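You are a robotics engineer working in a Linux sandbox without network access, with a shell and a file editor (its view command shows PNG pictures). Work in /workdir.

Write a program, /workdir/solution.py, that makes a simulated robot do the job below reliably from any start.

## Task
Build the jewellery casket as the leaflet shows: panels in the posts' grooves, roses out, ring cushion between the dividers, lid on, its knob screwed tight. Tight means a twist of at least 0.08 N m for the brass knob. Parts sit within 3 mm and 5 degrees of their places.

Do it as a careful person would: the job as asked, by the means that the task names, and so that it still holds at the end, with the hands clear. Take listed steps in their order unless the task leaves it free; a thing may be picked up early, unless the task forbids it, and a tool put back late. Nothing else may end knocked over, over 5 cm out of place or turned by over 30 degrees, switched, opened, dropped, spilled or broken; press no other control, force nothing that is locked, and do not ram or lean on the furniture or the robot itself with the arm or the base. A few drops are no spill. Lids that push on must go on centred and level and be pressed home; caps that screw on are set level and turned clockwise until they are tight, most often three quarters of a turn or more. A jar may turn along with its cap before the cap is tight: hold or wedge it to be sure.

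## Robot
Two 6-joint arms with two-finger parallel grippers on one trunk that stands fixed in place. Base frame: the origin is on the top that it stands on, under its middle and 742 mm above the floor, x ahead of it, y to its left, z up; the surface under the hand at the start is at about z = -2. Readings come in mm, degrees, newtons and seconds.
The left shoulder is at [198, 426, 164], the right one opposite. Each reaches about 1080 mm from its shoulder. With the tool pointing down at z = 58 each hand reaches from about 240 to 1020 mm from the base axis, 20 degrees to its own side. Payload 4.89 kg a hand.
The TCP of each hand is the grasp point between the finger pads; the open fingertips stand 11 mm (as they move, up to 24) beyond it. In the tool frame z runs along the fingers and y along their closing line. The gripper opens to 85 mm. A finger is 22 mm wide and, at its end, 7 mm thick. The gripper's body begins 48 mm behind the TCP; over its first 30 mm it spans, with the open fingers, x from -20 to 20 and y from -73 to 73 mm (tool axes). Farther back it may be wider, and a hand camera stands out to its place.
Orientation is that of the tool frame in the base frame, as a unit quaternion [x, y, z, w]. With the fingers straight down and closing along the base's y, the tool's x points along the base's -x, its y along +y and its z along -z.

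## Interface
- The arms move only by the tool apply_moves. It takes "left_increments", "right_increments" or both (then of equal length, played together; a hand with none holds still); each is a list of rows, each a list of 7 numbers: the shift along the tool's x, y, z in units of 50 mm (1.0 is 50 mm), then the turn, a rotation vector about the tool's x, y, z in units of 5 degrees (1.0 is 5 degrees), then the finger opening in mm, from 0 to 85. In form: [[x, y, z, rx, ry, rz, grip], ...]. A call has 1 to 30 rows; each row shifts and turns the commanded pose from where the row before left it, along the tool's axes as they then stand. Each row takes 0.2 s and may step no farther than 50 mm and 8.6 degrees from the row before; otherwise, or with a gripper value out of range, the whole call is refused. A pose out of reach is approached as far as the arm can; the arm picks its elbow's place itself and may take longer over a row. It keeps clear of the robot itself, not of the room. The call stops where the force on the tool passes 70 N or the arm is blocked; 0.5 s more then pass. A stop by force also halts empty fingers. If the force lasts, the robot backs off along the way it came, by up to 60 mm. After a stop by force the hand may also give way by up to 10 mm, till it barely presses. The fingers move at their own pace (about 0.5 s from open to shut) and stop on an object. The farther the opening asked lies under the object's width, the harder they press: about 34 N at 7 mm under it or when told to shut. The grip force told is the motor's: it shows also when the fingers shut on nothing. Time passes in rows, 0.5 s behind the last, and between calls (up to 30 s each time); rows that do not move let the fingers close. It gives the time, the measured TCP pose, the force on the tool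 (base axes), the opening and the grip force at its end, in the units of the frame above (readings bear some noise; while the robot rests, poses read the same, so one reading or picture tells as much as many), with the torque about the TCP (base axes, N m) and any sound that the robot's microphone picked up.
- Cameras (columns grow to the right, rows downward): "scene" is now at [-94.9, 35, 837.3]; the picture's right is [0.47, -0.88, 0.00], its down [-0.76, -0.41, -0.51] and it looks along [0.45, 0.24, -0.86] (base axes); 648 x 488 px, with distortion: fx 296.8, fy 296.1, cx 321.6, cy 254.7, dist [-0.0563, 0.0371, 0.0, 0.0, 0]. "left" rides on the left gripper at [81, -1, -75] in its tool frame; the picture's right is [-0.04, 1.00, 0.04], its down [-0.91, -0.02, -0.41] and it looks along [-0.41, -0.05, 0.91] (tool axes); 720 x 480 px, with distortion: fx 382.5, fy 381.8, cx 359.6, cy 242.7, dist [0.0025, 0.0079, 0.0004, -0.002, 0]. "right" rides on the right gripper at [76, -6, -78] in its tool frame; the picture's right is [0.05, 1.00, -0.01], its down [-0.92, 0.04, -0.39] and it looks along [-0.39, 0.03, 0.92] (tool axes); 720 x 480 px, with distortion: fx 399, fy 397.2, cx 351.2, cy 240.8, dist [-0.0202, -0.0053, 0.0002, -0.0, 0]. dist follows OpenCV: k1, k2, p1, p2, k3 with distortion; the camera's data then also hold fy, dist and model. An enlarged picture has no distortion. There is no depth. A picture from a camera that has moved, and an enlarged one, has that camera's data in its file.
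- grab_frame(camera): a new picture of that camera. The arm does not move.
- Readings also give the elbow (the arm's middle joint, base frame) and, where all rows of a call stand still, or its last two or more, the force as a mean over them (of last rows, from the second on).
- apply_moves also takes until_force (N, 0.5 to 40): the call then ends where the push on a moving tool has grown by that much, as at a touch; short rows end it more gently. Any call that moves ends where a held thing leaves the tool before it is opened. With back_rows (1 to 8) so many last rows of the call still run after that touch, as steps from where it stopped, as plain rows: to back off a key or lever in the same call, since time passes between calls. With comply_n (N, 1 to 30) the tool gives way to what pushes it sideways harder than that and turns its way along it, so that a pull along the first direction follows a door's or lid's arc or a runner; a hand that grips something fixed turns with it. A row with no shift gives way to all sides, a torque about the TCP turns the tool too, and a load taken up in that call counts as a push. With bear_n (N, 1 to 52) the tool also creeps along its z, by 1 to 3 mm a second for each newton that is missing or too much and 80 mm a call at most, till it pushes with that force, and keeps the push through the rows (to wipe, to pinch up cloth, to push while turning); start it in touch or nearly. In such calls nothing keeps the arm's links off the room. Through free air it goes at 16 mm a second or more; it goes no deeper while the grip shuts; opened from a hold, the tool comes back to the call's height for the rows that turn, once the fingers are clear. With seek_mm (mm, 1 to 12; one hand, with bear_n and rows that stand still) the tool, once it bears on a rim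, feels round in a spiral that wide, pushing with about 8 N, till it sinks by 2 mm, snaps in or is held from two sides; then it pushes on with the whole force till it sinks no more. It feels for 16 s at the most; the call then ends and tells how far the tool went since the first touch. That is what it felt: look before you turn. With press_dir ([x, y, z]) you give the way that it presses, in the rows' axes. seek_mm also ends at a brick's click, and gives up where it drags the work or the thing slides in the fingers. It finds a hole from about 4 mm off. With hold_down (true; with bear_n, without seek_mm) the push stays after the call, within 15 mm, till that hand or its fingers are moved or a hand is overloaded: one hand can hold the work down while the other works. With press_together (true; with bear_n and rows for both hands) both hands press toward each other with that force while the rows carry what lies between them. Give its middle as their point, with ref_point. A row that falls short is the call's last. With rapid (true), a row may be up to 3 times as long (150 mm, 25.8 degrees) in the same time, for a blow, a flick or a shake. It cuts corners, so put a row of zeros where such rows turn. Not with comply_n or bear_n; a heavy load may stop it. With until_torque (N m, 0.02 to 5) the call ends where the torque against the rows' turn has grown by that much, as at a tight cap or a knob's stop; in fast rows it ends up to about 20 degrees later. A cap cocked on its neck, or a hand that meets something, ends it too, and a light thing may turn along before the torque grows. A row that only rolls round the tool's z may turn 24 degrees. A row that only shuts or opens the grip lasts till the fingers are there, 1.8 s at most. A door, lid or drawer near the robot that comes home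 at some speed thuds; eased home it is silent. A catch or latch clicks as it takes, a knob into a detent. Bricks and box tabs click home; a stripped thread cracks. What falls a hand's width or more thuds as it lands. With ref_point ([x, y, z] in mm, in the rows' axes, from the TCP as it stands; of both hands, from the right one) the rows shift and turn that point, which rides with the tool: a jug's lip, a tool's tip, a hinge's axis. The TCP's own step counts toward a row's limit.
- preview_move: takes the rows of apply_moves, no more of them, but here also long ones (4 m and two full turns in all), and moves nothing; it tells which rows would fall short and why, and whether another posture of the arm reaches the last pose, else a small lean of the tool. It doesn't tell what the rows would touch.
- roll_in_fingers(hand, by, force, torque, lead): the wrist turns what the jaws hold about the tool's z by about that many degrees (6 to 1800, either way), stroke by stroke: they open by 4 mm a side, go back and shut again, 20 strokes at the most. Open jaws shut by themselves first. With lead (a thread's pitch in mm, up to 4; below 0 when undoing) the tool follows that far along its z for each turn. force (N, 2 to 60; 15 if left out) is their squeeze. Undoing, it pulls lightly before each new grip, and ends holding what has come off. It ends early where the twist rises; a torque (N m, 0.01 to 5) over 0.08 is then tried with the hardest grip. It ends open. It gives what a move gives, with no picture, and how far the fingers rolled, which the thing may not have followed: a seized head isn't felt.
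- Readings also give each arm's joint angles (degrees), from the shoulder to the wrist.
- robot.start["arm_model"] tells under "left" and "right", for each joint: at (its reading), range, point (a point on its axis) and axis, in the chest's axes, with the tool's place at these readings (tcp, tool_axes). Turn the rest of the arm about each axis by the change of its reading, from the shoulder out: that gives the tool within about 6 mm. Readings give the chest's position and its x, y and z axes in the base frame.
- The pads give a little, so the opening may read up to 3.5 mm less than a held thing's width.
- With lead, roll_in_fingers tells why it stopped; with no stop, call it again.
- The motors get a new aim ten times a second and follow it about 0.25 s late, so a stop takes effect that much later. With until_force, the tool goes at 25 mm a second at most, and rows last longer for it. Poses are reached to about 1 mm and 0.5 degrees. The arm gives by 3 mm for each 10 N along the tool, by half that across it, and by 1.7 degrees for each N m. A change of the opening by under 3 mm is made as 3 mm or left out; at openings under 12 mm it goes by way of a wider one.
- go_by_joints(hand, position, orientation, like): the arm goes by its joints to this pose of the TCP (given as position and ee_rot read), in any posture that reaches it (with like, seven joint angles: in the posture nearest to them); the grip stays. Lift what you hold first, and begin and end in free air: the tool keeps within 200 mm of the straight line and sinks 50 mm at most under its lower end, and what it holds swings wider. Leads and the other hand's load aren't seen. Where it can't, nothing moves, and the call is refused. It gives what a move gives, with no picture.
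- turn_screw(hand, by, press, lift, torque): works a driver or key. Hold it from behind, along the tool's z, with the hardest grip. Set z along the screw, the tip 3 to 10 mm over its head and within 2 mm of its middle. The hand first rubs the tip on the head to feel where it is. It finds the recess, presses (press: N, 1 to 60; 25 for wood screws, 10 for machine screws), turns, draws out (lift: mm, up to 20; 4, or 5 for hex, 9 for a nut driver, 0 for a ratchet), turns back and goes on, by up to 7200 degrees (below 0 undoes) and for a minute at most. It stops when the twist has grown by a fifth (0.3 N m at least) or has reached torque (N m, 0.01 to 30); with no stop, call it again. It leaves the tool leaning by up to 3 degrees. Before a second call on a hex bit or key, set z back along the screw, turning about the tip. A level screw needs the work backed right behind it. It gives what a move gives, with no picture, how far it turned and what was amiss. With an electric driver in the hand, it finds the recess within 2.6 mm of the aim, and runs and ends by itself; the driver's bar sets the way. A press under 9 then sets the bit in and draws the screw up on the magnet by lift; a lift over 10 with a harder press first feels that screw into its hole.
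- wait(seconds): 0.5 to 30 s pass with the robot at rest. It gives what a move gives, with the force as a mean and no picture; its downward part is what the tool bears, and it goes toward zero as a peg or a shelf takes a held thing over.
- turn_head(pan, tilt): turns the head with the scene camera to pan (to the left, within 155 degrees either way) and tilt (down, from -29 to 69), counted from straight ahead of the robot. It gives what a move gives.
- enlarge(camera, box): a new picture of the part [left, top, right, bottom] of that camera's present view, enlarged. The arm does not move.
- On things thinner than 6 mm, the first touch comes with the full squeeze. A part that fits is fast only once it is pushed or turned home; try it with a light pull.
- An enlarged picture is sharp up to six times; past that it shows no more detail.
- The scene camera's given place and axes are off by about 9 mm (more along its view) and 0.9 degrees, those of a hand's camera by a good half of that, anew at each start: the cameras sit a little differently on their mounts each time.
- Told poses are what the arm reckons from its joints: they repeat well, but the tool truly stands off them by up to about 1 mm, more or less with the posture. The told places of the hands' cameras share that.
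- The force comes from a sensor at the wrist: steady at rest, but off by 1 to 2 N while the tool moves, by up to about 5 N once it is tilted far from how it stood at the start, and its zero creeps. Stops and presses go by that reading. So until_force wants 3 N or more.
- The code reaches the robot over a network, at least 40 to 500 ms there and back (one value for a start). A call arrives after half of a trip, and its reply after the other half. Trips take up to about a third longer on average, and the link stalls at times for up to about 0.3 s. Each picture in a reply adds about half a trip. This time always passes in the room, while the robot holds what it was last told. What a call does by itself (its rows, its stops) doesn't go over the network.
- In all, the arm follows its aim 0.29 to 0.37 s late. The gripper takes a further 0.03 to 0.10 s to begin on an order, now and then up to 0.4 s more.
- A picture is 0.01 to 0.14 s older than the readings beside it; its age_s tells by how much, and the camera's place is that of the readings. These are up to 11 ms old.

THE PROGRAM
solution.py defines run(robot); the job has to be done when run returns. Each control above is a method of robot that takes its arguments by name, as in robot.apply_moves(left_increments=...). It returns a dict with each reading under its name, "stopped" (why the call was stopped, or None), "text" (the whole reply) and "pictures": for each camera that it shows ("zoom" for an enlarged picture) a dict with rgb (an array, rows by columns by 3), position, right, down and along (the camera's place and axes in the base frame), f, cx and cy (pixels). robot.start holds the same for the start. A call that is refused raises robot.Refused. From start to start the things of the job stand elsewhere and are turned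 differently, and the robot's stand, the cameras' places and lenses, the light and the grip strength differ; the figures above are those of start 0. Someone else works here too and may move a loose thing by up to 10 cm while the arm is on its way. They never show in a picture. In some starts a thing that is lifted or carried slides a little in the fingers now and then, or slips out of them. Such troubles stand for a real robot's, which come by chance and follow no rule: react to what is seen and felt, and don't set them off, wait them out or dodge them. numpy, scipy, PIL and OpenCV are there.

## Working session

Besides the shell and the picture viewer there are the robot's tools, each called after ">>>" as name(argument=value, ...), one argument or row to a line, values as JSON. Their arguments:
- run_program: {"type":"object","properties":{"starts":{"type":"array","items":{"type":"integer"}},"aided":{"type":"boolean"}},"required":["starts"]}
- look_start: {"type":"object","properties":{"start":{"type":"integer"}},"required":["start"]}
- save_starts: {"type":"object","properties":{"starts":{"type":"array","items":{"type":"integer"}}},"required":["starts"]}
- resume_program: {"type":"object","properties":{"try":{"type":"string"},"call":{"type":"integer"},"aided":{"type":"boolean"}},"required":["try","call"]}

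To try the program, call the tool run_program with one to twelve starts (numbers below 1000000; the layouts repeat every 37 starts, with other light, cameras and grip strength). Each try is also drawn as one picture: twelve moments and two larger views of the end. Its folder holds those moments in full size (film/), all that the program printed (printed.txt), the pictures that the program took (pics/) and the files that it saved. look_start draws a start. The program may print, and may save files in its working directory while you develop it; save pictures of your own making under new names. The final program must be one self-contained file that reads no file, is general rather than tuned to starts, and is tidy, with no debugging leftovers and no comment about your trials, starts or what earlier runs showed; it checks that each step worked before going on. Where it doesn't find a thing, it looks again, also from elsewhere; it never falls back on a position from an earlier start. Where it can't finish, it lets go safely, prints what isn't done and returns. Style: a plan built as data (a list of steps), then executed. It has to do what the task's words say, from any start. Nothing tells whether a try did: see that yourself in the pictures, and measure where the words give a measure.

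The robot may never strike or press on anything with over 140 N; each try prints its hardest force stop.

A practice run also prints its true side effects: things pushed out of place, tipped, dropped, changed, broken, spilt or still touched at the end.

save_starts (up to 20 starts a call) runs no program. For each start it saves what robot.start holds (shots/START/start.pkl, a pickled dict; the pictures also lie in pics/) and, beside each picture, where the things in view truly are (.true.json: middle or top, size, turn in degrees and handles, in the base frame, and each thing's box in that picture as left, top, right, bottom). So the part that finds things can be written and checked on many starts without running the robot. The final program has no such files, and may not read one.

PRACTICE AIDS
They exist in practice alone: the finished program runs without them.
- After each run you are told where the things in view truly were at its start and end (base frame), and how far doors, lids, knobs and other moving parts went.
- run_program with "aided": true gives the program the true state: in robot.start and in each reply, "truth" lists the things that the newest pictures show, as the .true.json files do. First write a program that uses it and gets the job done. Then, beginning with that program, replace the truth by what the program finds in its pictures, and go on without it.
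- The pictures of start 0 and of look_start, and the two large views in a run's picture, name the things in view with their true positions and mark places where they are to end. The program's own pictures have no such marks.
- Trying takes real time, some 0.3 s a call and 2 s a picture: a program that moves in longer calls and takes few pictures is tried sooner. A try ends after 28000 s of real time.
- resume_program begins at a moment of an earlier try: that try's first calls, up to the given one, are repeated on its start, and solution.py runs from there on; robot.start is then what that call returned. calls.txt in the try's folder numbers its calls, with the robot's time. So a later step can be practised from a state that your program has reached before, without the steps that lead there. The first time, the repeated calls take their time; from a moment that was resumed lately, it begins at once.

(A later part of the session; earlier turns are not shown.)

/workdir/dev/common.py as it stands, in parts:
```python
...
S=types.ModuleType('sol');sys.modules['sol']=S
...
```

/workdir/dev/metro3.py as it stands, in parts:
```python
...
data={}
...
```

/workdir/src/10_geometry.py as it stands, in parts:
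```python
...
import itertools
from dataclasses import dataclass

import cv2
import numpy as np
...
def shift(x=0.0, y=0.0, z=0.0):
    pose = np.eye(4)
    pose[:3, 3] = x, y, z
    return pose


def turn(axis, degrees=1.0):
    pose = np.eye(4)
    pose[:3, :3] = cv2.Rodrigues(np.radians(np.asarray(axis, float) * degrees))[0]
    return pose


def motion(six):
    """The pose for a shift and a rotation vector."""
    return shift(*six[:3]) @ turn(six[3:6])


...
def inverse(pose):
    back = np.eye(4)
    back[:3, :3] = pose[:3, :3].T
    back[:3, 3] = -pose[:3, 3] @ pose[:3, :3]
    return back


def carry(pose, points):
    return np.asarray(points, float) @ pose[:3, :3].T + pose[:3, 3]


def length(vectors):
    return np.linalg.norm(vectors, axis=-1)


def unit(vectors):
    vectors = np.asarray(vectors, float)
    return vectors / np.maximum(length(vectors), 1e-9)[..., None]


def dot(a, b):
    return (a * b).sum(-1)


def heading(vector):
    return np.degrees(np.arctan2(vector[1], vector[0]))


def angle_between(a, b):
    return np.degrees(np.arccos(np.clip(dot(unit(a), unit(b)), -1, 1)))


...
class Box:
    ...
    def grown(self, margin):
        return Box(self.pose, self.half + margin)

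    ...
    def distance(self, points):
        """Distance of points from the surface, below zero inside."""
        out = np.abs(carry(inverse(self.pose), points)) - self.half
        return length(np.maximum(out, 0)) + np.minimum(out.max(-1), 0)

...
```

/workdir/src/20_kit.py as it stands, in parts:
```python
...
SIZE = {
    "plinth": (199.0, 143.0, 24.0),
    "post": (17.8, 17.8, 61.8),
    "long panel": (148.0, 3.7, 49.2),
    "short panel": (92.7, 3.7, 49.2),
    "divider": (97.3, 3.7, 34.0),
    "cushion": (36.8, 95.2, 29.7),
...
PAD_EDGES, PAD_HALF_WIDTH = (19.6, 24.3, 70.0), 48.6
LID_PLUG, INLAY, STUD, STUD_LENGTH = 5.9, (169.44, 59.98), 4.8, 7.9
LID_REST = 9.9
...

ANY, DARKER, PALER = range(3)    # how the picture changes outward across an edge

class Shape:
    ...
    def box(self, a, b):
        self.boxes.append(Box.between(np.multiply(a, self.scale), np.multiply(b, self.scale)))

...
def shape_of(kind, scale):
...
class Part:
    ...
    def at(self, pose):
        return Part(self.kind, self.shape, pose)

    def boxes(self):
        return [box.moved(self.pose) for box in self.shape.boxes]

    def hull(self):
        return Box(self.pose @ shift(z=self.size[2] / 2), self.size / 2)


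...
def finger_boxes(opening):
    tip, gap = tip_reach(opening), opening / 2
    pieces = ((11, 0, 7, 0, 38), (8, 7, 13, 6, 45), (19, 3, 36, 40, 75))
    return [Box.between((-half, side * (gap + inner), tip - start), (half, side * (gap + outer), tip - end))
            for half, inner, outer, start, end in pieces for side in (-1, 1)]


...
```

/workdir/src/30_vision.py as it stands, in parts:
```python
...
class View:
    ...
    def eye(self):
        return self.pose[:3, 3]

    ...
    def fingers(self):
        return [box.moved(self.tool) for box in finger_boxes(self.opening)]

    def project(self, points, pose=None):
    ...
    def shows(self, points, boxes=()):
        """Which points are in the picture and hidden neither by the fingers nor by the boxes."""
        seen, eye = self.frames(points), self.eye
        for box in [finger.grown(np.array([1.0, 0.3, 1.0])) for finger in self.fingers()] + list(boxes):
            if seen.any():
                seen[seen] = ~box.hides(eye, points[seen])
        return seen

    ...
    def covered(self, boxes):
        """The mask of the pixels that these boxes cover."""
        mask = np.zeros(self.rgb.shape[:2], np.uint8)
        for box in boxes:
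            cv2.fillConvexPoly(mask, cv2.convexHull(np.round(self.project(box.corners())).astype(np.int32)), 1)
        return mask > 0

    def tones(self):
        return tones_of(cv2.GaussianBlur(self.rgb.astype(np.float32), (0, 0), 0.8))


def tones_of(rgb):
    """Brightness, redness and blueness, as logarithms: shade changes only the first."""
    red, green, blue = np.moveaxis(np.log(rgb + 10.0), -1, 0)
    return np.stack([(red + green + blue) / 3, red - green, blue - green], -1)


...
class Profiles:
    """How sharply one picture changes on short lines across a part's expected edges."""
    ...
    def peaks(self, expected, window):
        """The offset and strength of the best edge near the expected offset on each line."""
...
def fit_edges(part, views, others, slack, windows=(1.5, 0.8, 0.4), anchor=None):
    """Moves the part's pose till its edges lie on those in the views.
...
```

```bash
cd /workdir && df -h . | tail -1 && python3 - <<'E'
import re
s=open('src/20_kit.py').read()
s=s.replace('''ANY, DARKER, PALER = range(3)''','''# The work board, in the frame in which the plinth lies on it: +y runs toward the leaflet.
BOARD, BOARD_MIDDLE, BOARD_THICKNESS = (675.0, 308.0), (0.0, -39.7), 9.0
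FITTINGS = (    # x, y, width, depth, height
    [(x, -144.0, 27.5, 27.5, 13.5) for x in (-77.4, -25.8, 25.8, 77.4)]
    + [(x, -154.2 + 45.75 * slot + side, 11.5, 9.0, 10.0)
       for x in (-260.2, -196.9) for slot in range(6) for side in (-6.8, 6.8)]
    + [(x, 29.0, 8.0, 79.0, LID_REST) for x in (175.0, 274.0)])

ANY, DARKER, PALER = range(3)''')
s=s.replace('''    pieces = ((11, 0, 7, 0, 38), (8, 7, 13, 6, 45), (19, 3, 36, 40, 75))''','''    pieces = ((11, 0, 7, 0, 38), (8, 7, 13.5, 6, 45), (15, 0, 20, 36, 60), (19, 3, 38, 47, 75))''')
s=s.replace('"post": (17.8, 17.8, 61.8)','"post": (17.8, 17.8, 61.9)').replace('3.7, 49.2)','3.8, 49.6)').replace('(97.3, 3.7, 34.0)','(97.3, 3.8, 34.3)')
open('src/20_kit.py','w').write(s)
s=open('src/30_vision.py').read()
s=s.replace('''    def tones(self):
        return tones_of(cv2.GaussianBlur(self.rgb.astype(np.float32), (0, 0), 0.8))
''','''    @cached_property
    def tones(self):
        """The picture's tones, counted from those of the blue work board."""
        tones = tones_of(cv2.GaussianBlur(self.rgb.astype(np.float32), (0, 0), 0.8))
        some = tones[::4, ::4].reshape(-1, 3)
        bluest = np.argsort(some[:, 1] - some[:, 2])[len(some) // 40:len(some) // 14]
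        return tones - np.median(some[bluest], 0)
''')
open('src/30_vision.py','w').write(s)
s=open('src/10_geometry.py').read()
s=s.replace("from dataclasses import dataclass\n","from dataclasses import dataclass\nfrom functools import cached_property\n")
open('src/10_geometry.py','w').write(s)
E
cat > src/40_finding.py <<'E'
# ---------------------------------------------------------------------------- finding things

UPRIGHT = (4, 4, 1.5, 0.3, 0.3, 8)    # slack of a part that stands on the board
ANY_WAY = (4, 4, 4, 8, 8, 8)


def ramp(values, low, high):
    return np.clip((values - low) / (high - low), 0, 1)


def reddish(view):
    return ramp(view.tones[..., 1], 0.14, 0.34)


def deep_red(view):
    return ramp(view.tones[..., 1], 0.28, 0.44)


def pink(view):
    return deep_red(view) * ramp(view.tones[..., 2], -0.22, -0.1)


def brassy(view):
    return ramp(view.tones[..., 1], 0.08, 0.18) * ramp(view.tones[..., 2], -0.42, -0.58)


class Chart:
    """A level grid onto which pictures are laid, so that what lies at its height comes out sharp."""

    def __init__(self, pose, size, cell=1.0):
        self.cell = cell
        self.cells = tuple(int(side / cell) for side in size)
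        self.pose = pose @ shift(-size[0] / 2, -size[1] / 2)

    def lay(self, view, image, z):
        """Lays an image that is rid of distortion onto the grid at height z."""
        plane = (inverse(view.pose) @ self.pose @ shift(z=z))[:3, [0, 1, 3]] * (self.cell, self.cell, 1)
        return cv2.warpPerspective(image, view.matrix @ plane, self.cells,
                                   flags=cv2.INTER_LINEAR | cv2.WARP_INVERSE_MAP)

    def cut(self, views, colour, z, known=()):
        """How much of a colour the views agree on at height z, leaving out the known boxes."""
        total = 0
        for view in views:
            free = 1.0 - view.covered([box.grown(1.0) for box in view.fingers() + list(known)])
            image = np.dstack([colour(view) * free, free]).astype(np.float32)
            total = total + self.lay(view, cv2.undistort(image, view.matrix, view.dist), z)
        return total[..., 0] / np.maximum(total[..., 1], min(len(views), 1.5))

    def spot(self, column, row, yaw=0.0):
        return self.pose @ shift(column * self.cell, row * self.cell) @ turn(Z, yaw)

    def matches(self, field, size, border, yaws, most=8):
        """The best places of a rectangle that is high in the field, with a low border."""
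        radius = int((length(np.divide(size, 2) + border) + 1) / self.cell)
        x, y = np.meshgrid(*[np.arange(-radius, radius + 1) * self.cell] * 2)
        best, best_yaw = np.full(field.shape, -9.0), np.zeros(field.shape)
        for yaw in yaws:
            c, s = turn(Z, yaw)[:2, 0]
            outside = np.maximum(np.abs(c * x + s * y) - size[0] / 2, np.abs(c * y - s * x) - size[1] / 2)
            inner = ramp(outside, self.cell / 2, -self.cell / 2)
            ring = ramp(outside - border, self.cell / 2, -self.cell / 2) - inner
            kernel = (inner / inner.sum() - ring / ring.sum()).astype(np.float32)
            score = cv2.filter2D(field, -1, kernel, borderType=cv2.BORDER_CONSTANT)
            best_yaw[score > best] = yaw
            best = np.maximum(best, score)
        found = []
        for _ in range(most):
            row, column = np.unravel_index(best.argmax(), best.shape)
            found.append((best[row, column], self.spot(column, row, best_yaw[row, column])))
            cv2.circle(best, (int(column), int(row)), int(12 / self.cell), -9.0, -1)
        return found


def find_lid(chart, views, scale, yaws=range(0, 180, 3), known=()):
    """The lid's pose, by its pale inlay in red wood, or None. The chart lies at the lid's foot."""
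    field = chart.cut(views, deep_red, SIZE["lid"][2] * scale, known)
    score, pose = chart.matches(-field, np.multiply(INLAY, scale), 9, yaws, 1)[0]
    log("lid match", score)  #DEV
    return pose if score > 0.4 else None


def find_plinth(chart, views, scale):
    """The plinth's pose, by its pink lining, or None. The chart lies at the plinth's foot."""
    field = chart.cut(views, pink, SIZE["plinth"][2] * scale)
    size = np.multiply((PAD_EDGES[2], PAD_HALF_WIDTH), 2 * scale)
    score, pose = chart.matches(field, size, 15, range(0, 180, 2), 1)[0]
    log("plinth match", score)  #DEV
    return pose if score > 0.45 else None


def top_colour(part, views, colour):
    """How much of the colour the views show on the part's top, in its poorest fifth."""
    size = part.size
    long_side = (X, Y)[int(size[1] > size[0])] * size * (0.5 if part.kind in ("post", "knob") else 0.95)
    points = carry(part.pose, np.linspace(-0.5, 0.5, 25)[:, None] * long_side + Z * (size[2] - 0.5))
    total, count = np.zeros(25), np.zeros(25)
    for view in views:
        seen = view.shows(points)
        columns, rows = np.round(view.project(points[seen])).astype(int).T
        total[seen] += colour(view)[rows, columns]
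        count += seen
    return (total / np.maximum(count, 1)).reshape(5, 5).mean(1).min()


def rose_side(part, views, others):
    """Above zero if the panel's +y face is the pale one with the roses, and not the pink lining."""
    size, paleness = part.size, []
    x, z = np.meshgrid(np.linspace(-0.42, 0.42, 24) * size[0], np.linspace(0.1, 0.9, 9) * size[2])
    for side in (1, -1):
        points = carry(part.pose, np.c_[x.ravel(), np.full(x.size, side * (size[1] / 2 + 0.2)), z.ravel()])
        pale = []
        for view in views:
            facing = unit(view.eye - points) @ part.pose[:3, 1] * side > 0.2
            columns, rows = np.round(view.project(points[facing & view.shows(points, others)])).astype(int).T
            tones = view.tones[rows, columns]
            pale += list(tones @ (0.3, -1.0, -1.0))
        paleness.append(np.percentile(pale, 60) if len(pale) > 10 else -0.15)
    log("rose", np.round(paleness, 2))  #DEV
    return paleness[0] - paleness[1]


def fit_any_turn(part, views, others, slack, windows=(2.0, 1.0, 0.5)):
    """Like fit_edges, but tries a post's grooves on all four sides."""
    fit = fit_edges(part, views, others, slack, windows)
    if part.kind != "post":
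        return fit
    turned = [part.at(fit.pose @ turn(Z, yaw)) for yaw in (0, 90, 180, 270)]
    fits = [fit_edges(each, views, others, slack, windows[-2:]) for each in turned]
    log("grooves", [round(fit.score, 2) for fit in fits])  #DEV
    return max(fits, key=lambda fit: fit.score)


def find_standing(chart, views, model, count, known):
    """Up to count parts like the model that stand upright on the chart."""
    kind, size = model.kind, model.size
    colour = brassy if kind == "knob" else reddish
    yaws = {"post": range(0, 90, 6), "knob": [0]}.get(kind, range(0, 180, 2))
    field = chart.cut(views, colour, size[2] - (3.5 if kind in ("cushion", "knob") else 1.0), known)
    found = []
    for score, pose in chart.matches(field, size[:2] * (0.85 if kind == "knob" else 1), 4, yaws, count + 4):
        part = model.at(pose)
        if score < 0.15 or len(found) == count:
            break
        if any(other.hull().distance(part.middle) < 6 for other in found):
            continue
        others = list(known) + [box for other in found for box in other.boxes()]
        fit = fit_any_turn(part, views, others, UPRIGHT)
        part.pose = fit.pose
        cover = top_colour(part, views, colour)
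        log("standing", kind, "match %.2f fit %.2f cover %.2f" % (score, fit.score, cover), P(part.pose))  #DEV
        if fit.score > 0.27 and cover > 0.75:
            found.append(part)
    return found


class Leftovers:
    """What the views show of the kit beyond the known boxes: parts that lie or lean."""

    def __init__(self, views, known):
        self.views, self.evidence = views, []
        for view in views:
            redness = view.tones[..., 1]
            evidence = ramp(redness, 0.1, 0.2) - ramp(redness, 0.12, 0.05)
            evidence[view.covered([box.grown(0.8) for box in view.fingers() + list(known)])] = 0
            self.evidence.append(np.cumsum(np.pad(evidence, ((0, 0), (1, 0))), axis=1))

    def under(self, box):
        """The evidence that the box covers, in square mm a view: red counts for it, blue against."""
        total, corners = [], box.corners()
        for view, sums in zip(self.views, self.evidence):
            pixels = view.project(corners)
            if (pixels < 0).any() or (pixels > view.size - 1).any():
                continue
            ring = cv2.convexHull(pixels.astype(np.float32))[:, 0]
            runs = np.roll(ring, -1, 0) - ring
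            along = ring[:, None] + runs[:, None] * ((np.arange(24, dtype=np.float32) + 0.5) / 24)[:, None]
            area = cv2.remap(sums, along + np.float32([0.5, 0]), None, cv2.INTER_LINEAR).mean(1) @ runs[:, 1]
            total.append(area * ((box.pose[:3, 3] - view.eye) @ view.pose[:3, 2] / view.focal[0]) ** 2)
        return np.mean(total) if total else 0.0


# ---------------------------------------------------------------------------- calibration

def edge_sightings(part, view):
    """Edge points of a fitted part, in its own frame, with their pixels and the normals there."""
    lines = Profiles(part, view, (), 1.0)
    offsets, strength = lines.peaks(np.zeros(lines.count), 0.5)
    clear = (strength > 0.2) & (np.abs(offsets) < max(0.5, lines.pixel))
    points, across = lines.points[clear], lines.across[clear]
    return (carry(inverse(part.pose), points) / part.shape.scale,
            view.project(points + across * offsets[clear, None]),
            unit(view.project(points + across) - view.project(points)))


def calibrate(lid, sightings):
    """The camera's correction, the lid's pose and the kit's scale that best explain the
    sightings (view, points, pixels, normals), and each view's error in pixels."""
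    def misses(x):
        pose = lid.pose @ motion(x[6:12])
        return [dot(view.project(carry(pose, points * x[12]), view.told @ motion(x[:6])) - pixels, normals)
                for view, points, pixels, normals in sightings]

    def residuals(x):
        return np.concatenate(misses(x) + [x[:3] / 6, x[3:6] / 0.6])

    x = least_squares(residuals, np.r_[np.zeros(12), lid.shape.scale], loss="soft_l1", x_scale="jac").x
    errors = np.array([np.sqrt(np.mean(miss ** 2)) for miss in misses(x)])
    return motion(x[:6]), lid.pose @ motion(x[6:12]), x[12], errors
E
cat > dev/t_find.py <<'E'
from metro3 import *
S.log=print;S.P=lambda T:(T[:3,3].round(1),round(S.heading(T[:3,0]),1),round(S.angle_between(T[:3,2],S.Z),1))
for s in (0,7,26):
    V,parts,k=data[s];print('==',s)
    over=V[0][1];c=over.lens.correction;over.lens.correction=np.eye(4);t=time.time()
    ch=S.Chart(S.shift(*over.eye[:2],8),(900,900),3.0)
    print(S.P(S.find_plinth(ch,[over],.96)),S.P(S.find_lid(ch,[over],.96)),time.time()-t);over.lens.correction=c
    if s: over.lens.correction=c@S.motion([.6,0,.7,.03,-.12,-.5])
    views=[v for t,v in V if t=='survey']
    kn=[p for p in parts if p.kind in('plinth','lid')];pl=[p for p in kn if p.kind=='plinth'][0]
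    ch=S.Chart(pl.pose@S.shift(0,-40*k),(780,420));S.log=lambda *a:(print(*a) if a[0]!='grooves' else 0)
    for kind,n in (('post',4),('long panel',2),('short panel',2),('divider',2),('cushion',1),('knob',1)):
        t=time.time();f=S.find_standing(ch,views,S.Part(kind,S.shape_of(kind,k),None),n+1,[b for p in kn for b in p.boxes()]);kn+=f
        print('  ',kind,len(f),'%.1fs'%(time.time()-t))
    for p in kn:
        if p.kind in S.PANELS: S.rose_side(p,views,[b for q in kn if q is not p for b in q.boxes()])
E
python3 dev/t_find.py | sed 's/np.float64//g; s/array//g'
```

```text
/dev/vda        252G  1.8G   80G   3% /
== 0
plinth match 0.7300659418106079
lid match 0.5285581946372986
(([424.4, 323.8,   8. ]), (52.0), (0.0)) (([304.4, 128.8,   8. ]), (51.0), (0.0)) 0.6805210113525391
standing post match 0.58 fit 0.65 cover 1.00 (([342.8, 488.3,   6.8]), (51.8), (0.2))
standing post match 0.50 fit 0.57 cover 1.00 (([264.2, 351.8,   7.8]), (-30.1), (0.4))
standing post match 0.48 fit 0.58 cover 1.00 (([297.4, 391.8,   8.3]), (-130.3), (0.1))
standing post match 0.42 fit 0.17 cover 0.88 (([225.9,  -6.6,   8.6]), (127.8), (0.0))
standing post match 0.42 fit 0.24 cover 0.98 (([505.5, 186.6,   4.7]), (140.7), (0.0))
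standing post match 0.40 fit 0.60 cover 1.00 (([330. , 431.7,   8. ]), (59.2), (0.3))
standing post match 0.39 fit 0.21 cover 0.80 (([641.7, 332. ,   7.1]), (-34.1), (0.1))
standing post match 0.36 fit 0.30 cover 0.76 (([609.5, 293.4,  10. ]), (-123.5), (0.4))
   post 5 2.7s
standing long panel match 0.54 fit 0.72 cover 1.00 (([646.5, 443.7,   8.8]), (-118.6), (0.1))
standing long panel match 0.52 fit 0.60 cover 1.00 (([597.4, 462.7,   8.2]), (-129.5), (0.3))
   long panel 2 1.6s
standing short panel match 0.62 fit 0.66 cover 1.00 (([457.8, 581.7,   8.1]), (-129.2), (0.2))
standing short panel match 0.49 fit 0.69 cover 1.00 (([496.6, 533.7,   7.5]), (-124.7), (0.2))
   short panel 2 1.2s
standing divider match 0.46 fit 0.63 cover 1.00 (([486.4, 566. ,   7.3]), (-129.3), (0.2))
standing divider match 0.44 fit 0.60 cover 1.00 (([557.3, 507.9,   7.9]), (-129.4), (0.4))
   divider 2 1.3s
standing cushion match 0.68 fit 0.64 cover 1.00 (([196.5, 245.4,   7.6]), (-117.7), (0.4))
standing cushion match 0.45 fit 0.12 cover 0.71 (([492.1, 158.7,   6.1]), (-41.9), (0.0))
   cushion 1 1.3s
standing knob match 0.75 fit 0.61 cover 1.00 (([158.3, 166.4,   7.7]), (-128.6), (0.2))
standing knob match 0.30 fit 0.15 cover 1.00 (([293.9, -60.4,   7. ]), (-129.0), (0.0))
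standing knob match 0.30 fit 0.18 cover 1.00 (([283. , -52.2,   6.9]), (-129.0), (0.0))
standing knob match 0.26 fit 0.09 cover 1.00 (([304.2, -68.3,   7. ]), (-129.0), (0.0))
standing knob match 0.21 fit 0.15 cover 0.66 (([271.9, -46.5,   7. ]), (-129.0), (0.0))
   knob 1 0.4s
rose [-0.15 -0.46]
rose [ 0.16 -0.41]
rose [ 0.12 -0.15]
rose [ 0.17 -0.49]
== 7
plinth match 0.9424020648002625
lid match 0.46300312876701355
(([499.1, 279.4,   8. ]), (44.0), (0.0)) (([430.1, 345.4,   8. ]), (45.0), (0.0)) 0.7238855361938477
standing post match 0.57 fit 0.75 cover 1.00 (([283.1, 312.7,   6.2]), (74.3), (0.4))
standing post match 0.57 fit 0.75 cover 1.00 (([421.7, 437.7,   6.3]), (26.0), (0.2))
standing post match 0.47 fit 0.13 cover 0.99 (([256.9, -24.6,   7.8]), (46.8), (0.1))
standing post match 0.41 fit 0.73 cover 1.00 (([413.3, 395.7,   7.5]), (-135.2), (0.2))
standing post match 0.39 fit 0.26 cover 0.76 (([575.7, 137.3,   7.9]), (137.3), (0.4))
standing post match 0.36 fit 0.12 cover 1.00 (([ 331. , -101.6,    7. ]), (-123.7), (0.1))
standing post match 0.33 fit 0.17 cover 0.50 (([223.2, 159.6,   8.2]), (-71.1), (0.5))
standing post match 0.33 fit 0.17 cover 1.00 (([505.6, 109.8,   5.5]), (38.9), (0.1))
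standing post match 0.32 fit 0.28 cover 1.00 (([539.6,  99.1,   6.4]), (-132.9), (0.4))
   post 4 3.0s
standing long panel match 0.47 fit 0.76 cover 1.00 (([693. , 403.5,   5.5]), (41.1), (0.2))
standing long panel match 0.40 fit 0.73 cover 1.00 (([664.6, 412.9,   5.3]), (-135.6), (0.2))
   long panel 2 1.7s
standing short panel match 0.49 fit 0.78 cover 1.00 (([616.4, 477.8,   5.7]), (7.3), (0.4))
standing short panel match 0.45 fit 0.76 cover 1.00 (([647.3, 429.6,   5.4]), (42.6), (0.3))
standing short panel match 0.40 fit 0.26 cover 0.35 (([579.8, 133.4,   6.2]), (-133.8), (0.2))
standing short panel match 0.36 fit 0.32 cover 0.56 (([567.6, 120.6,   6. ]), (-134.0), (0.3))
   short panel 2 1.4s
standing divider match 0.53 fit 0.73 cover 1.00 (([545.9, 544.3,   5.8]), (-103.3), (0.1))
standing divider match 0.44 fit 0.73 cover 1.00 (([573.7, 505.8,   5.9]), (-135.5), (0.2))
standing divider match 0.38 fit 0.22 cover 0.81 (([697.8, 246. ,   7. ]), (-136.7), (0.1))
standing divider match 0.38 fit 0.24 cover 0.71 (([692.5, 239.9,   7. ]), (-137.4), (0.1))
   divider 2 1.5s
standing cushion match 0.68 fit 0.66 cover 1.00 (([256.9, 222.8,   6. ]), (27.7), (0.4))
standing cushion match 0.51 fit 0.14 cover 0.81 (([690.9, 258.4,   5.8]), (-45.6), (0.0))
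standing cushion match 0.47 fit 0.22 cover 0.66 (([678.3, 247.4,   7.1]), (-50.4), (0.0))
standing cushion match 0.47 fit 0.14 cover 0.47 (([700. , 267.8,   6.8]), (-45.4), (0.0))
   cushion 1 1.4s
standing knob match 0.72 fit 0.66 cover 1.00 (([224.3, 147.6,   6.9]), (-136.7), (0.4))
standing knob match 0.38 fit 0.12 cover 1.00 (([332. , -99.5,   6.9]), (-136.0), (0.0))
standing knob match 0.32 fit 0.13 cover 1.00 (([308.3, -76.7,   7. ]), (-136.0), (0.0))
standing knob match 0.28 fit 0.10 cover 0.00 (([261., -30.,   7.]), (-136.0), (0.0))
standing knob match 0.23 fit 0.16 cover 1.00 (([316.2, -84.6,   7. ]), (-136.0), (0.0))
standing knob match 0.23 fit 0.13 cover 0.48 (([298.5, -68.2,   7. ]), (-136.0), (0.0))
   knob 1 0.5s
rose [-0.54 -0.15]
rose [-0.03 -0.58]
rose [-0.48  0.18]
rose [-0.59 -0.05]
== 26
plinth match 0.8882638812065125
lid match 0.6043978333473206
(([449.6, 246.4,   8. ]), (42.0), (0.0)) (([317.6,  66.4,   8. ]), (45.0), (0.0)) 0.7365376949310303
standing post match 0.51 fit 0.80 cover 1.00 (([457.1, 408. ,   6.7]), (47.3), (0.1))
standing post match 0.51 fit 0.78 cover 1.00 (([309.9, 297.1,   7.6]), (34.3), (0.4))
standing post match 0.43 fit 0.30 cover 1.00 (([485.6,  50.3,   6.1]), (132.7), (0.1))
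standing post match 0.41 fit 0.30 cover 0.69 (([515. ,  83.1,   4.7]), (135.6), (0.6))
standing post match 0.37 fit 0.79 cover 1.00 (([402.6, 351.1,   6.6]), (-161.9), (0.2))
standing post match 0.35 fit 0.23 cover 1.00 (([503.1,  70.9,   8.8]), (-26.0), (0.4))
standing post match 0.35 fit 0.11 cover 0.95 (([ 289.2, -130. ,    7. ]), (-44.7), (0.0))
standing post match 0.34 fit 0.26 cover 1.00 (([460. ,  30.1,   9.1]), (22.8), (0.4))
   post 4 2.8s
standing long panel match 0.52 fit 0.80 cover 1.00 (([659.2, 345.6,   6.6]), (-136.5), (0.1))
standing long panel match 0.42 fit 0.83 cover 1.00 (([642.1, 360. ,   6.8]), (-137.9), (0.0))
   long panel 2 1.5s
standing short panel match 0.58 fit 0.87 cover 1.00 (([530.3, 488.9,   6.9]), (-131.6), (0.0))
standing short panel match 0.54 fit 0.83 cover 1.00 (([570.8, 438.9,   6.8]), (-136.5), (0.0))
   short panel 2 1.3s
standing divider match 0.55 fit 0.78 cover 1.00 (([497.6, 506.1,   6.4]), (-135.5), (0.2))
standing divider match 0.52 fit 0.80 cover 1.00 (([581.6, 414.7,   6.7]), (-133.2), (0.1))
   divider 2 1.3s
standing cushion match 0.64 fit 0.59 cover 1.00 (([237.8, 219.7,   7.5]), (-86.6), (0.1))
standing cushion match 0.47 fit 0.31 cover 0.66 (([358.6, 337.1,   1.3]), (-46.6), (0.3))
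standing cushion match 0.45 fit 0.34 cover 0.53 (([622.1, 190.1,   4.4]), (-47.5), (0.1))
standing cushion match 0.44 fit 0.30 cover 0.58 (([371.2, 349.1,   4.4]), (-46.6), (0.2))
   cushion 1 1.5s
standing knob match 0.76 fit 0.73 cover 1.00 (([190.1, 142.7,   7.2]), (-137.0), (0.2))
standing knob match 0.39 fit 0.02 cover 1.00 (([ 288.6, -128.3,    7. ]), (-137.0), (0.0))
standing knob match 0.32 fit 0.22 cover 1.00 (([ 267.6, -109. ,    7.2]), (-137.0), (0.0))
standing knob match 0.27 fit 0.18 cover 0.05 (([219.5, -59.9,   8.1]), (-137.0), (0.0))
standing knob match 0.23 fit 0.16 cover 1.00 (([ 279.8, -117.5,    7. ]), (-137.0), (0.0))
standing knob match 0.23 fit 0.16 cover 1.00 (([ 256.9, -100.4,    7.3]), (-137.0), (0.0))
   knob 1 0.5s
rose [-0.15 -0.6 ]
rose [-0.15 -0.42]
rose [ 0.14 -0.15]
rose [ 0.05 -0.48]
```

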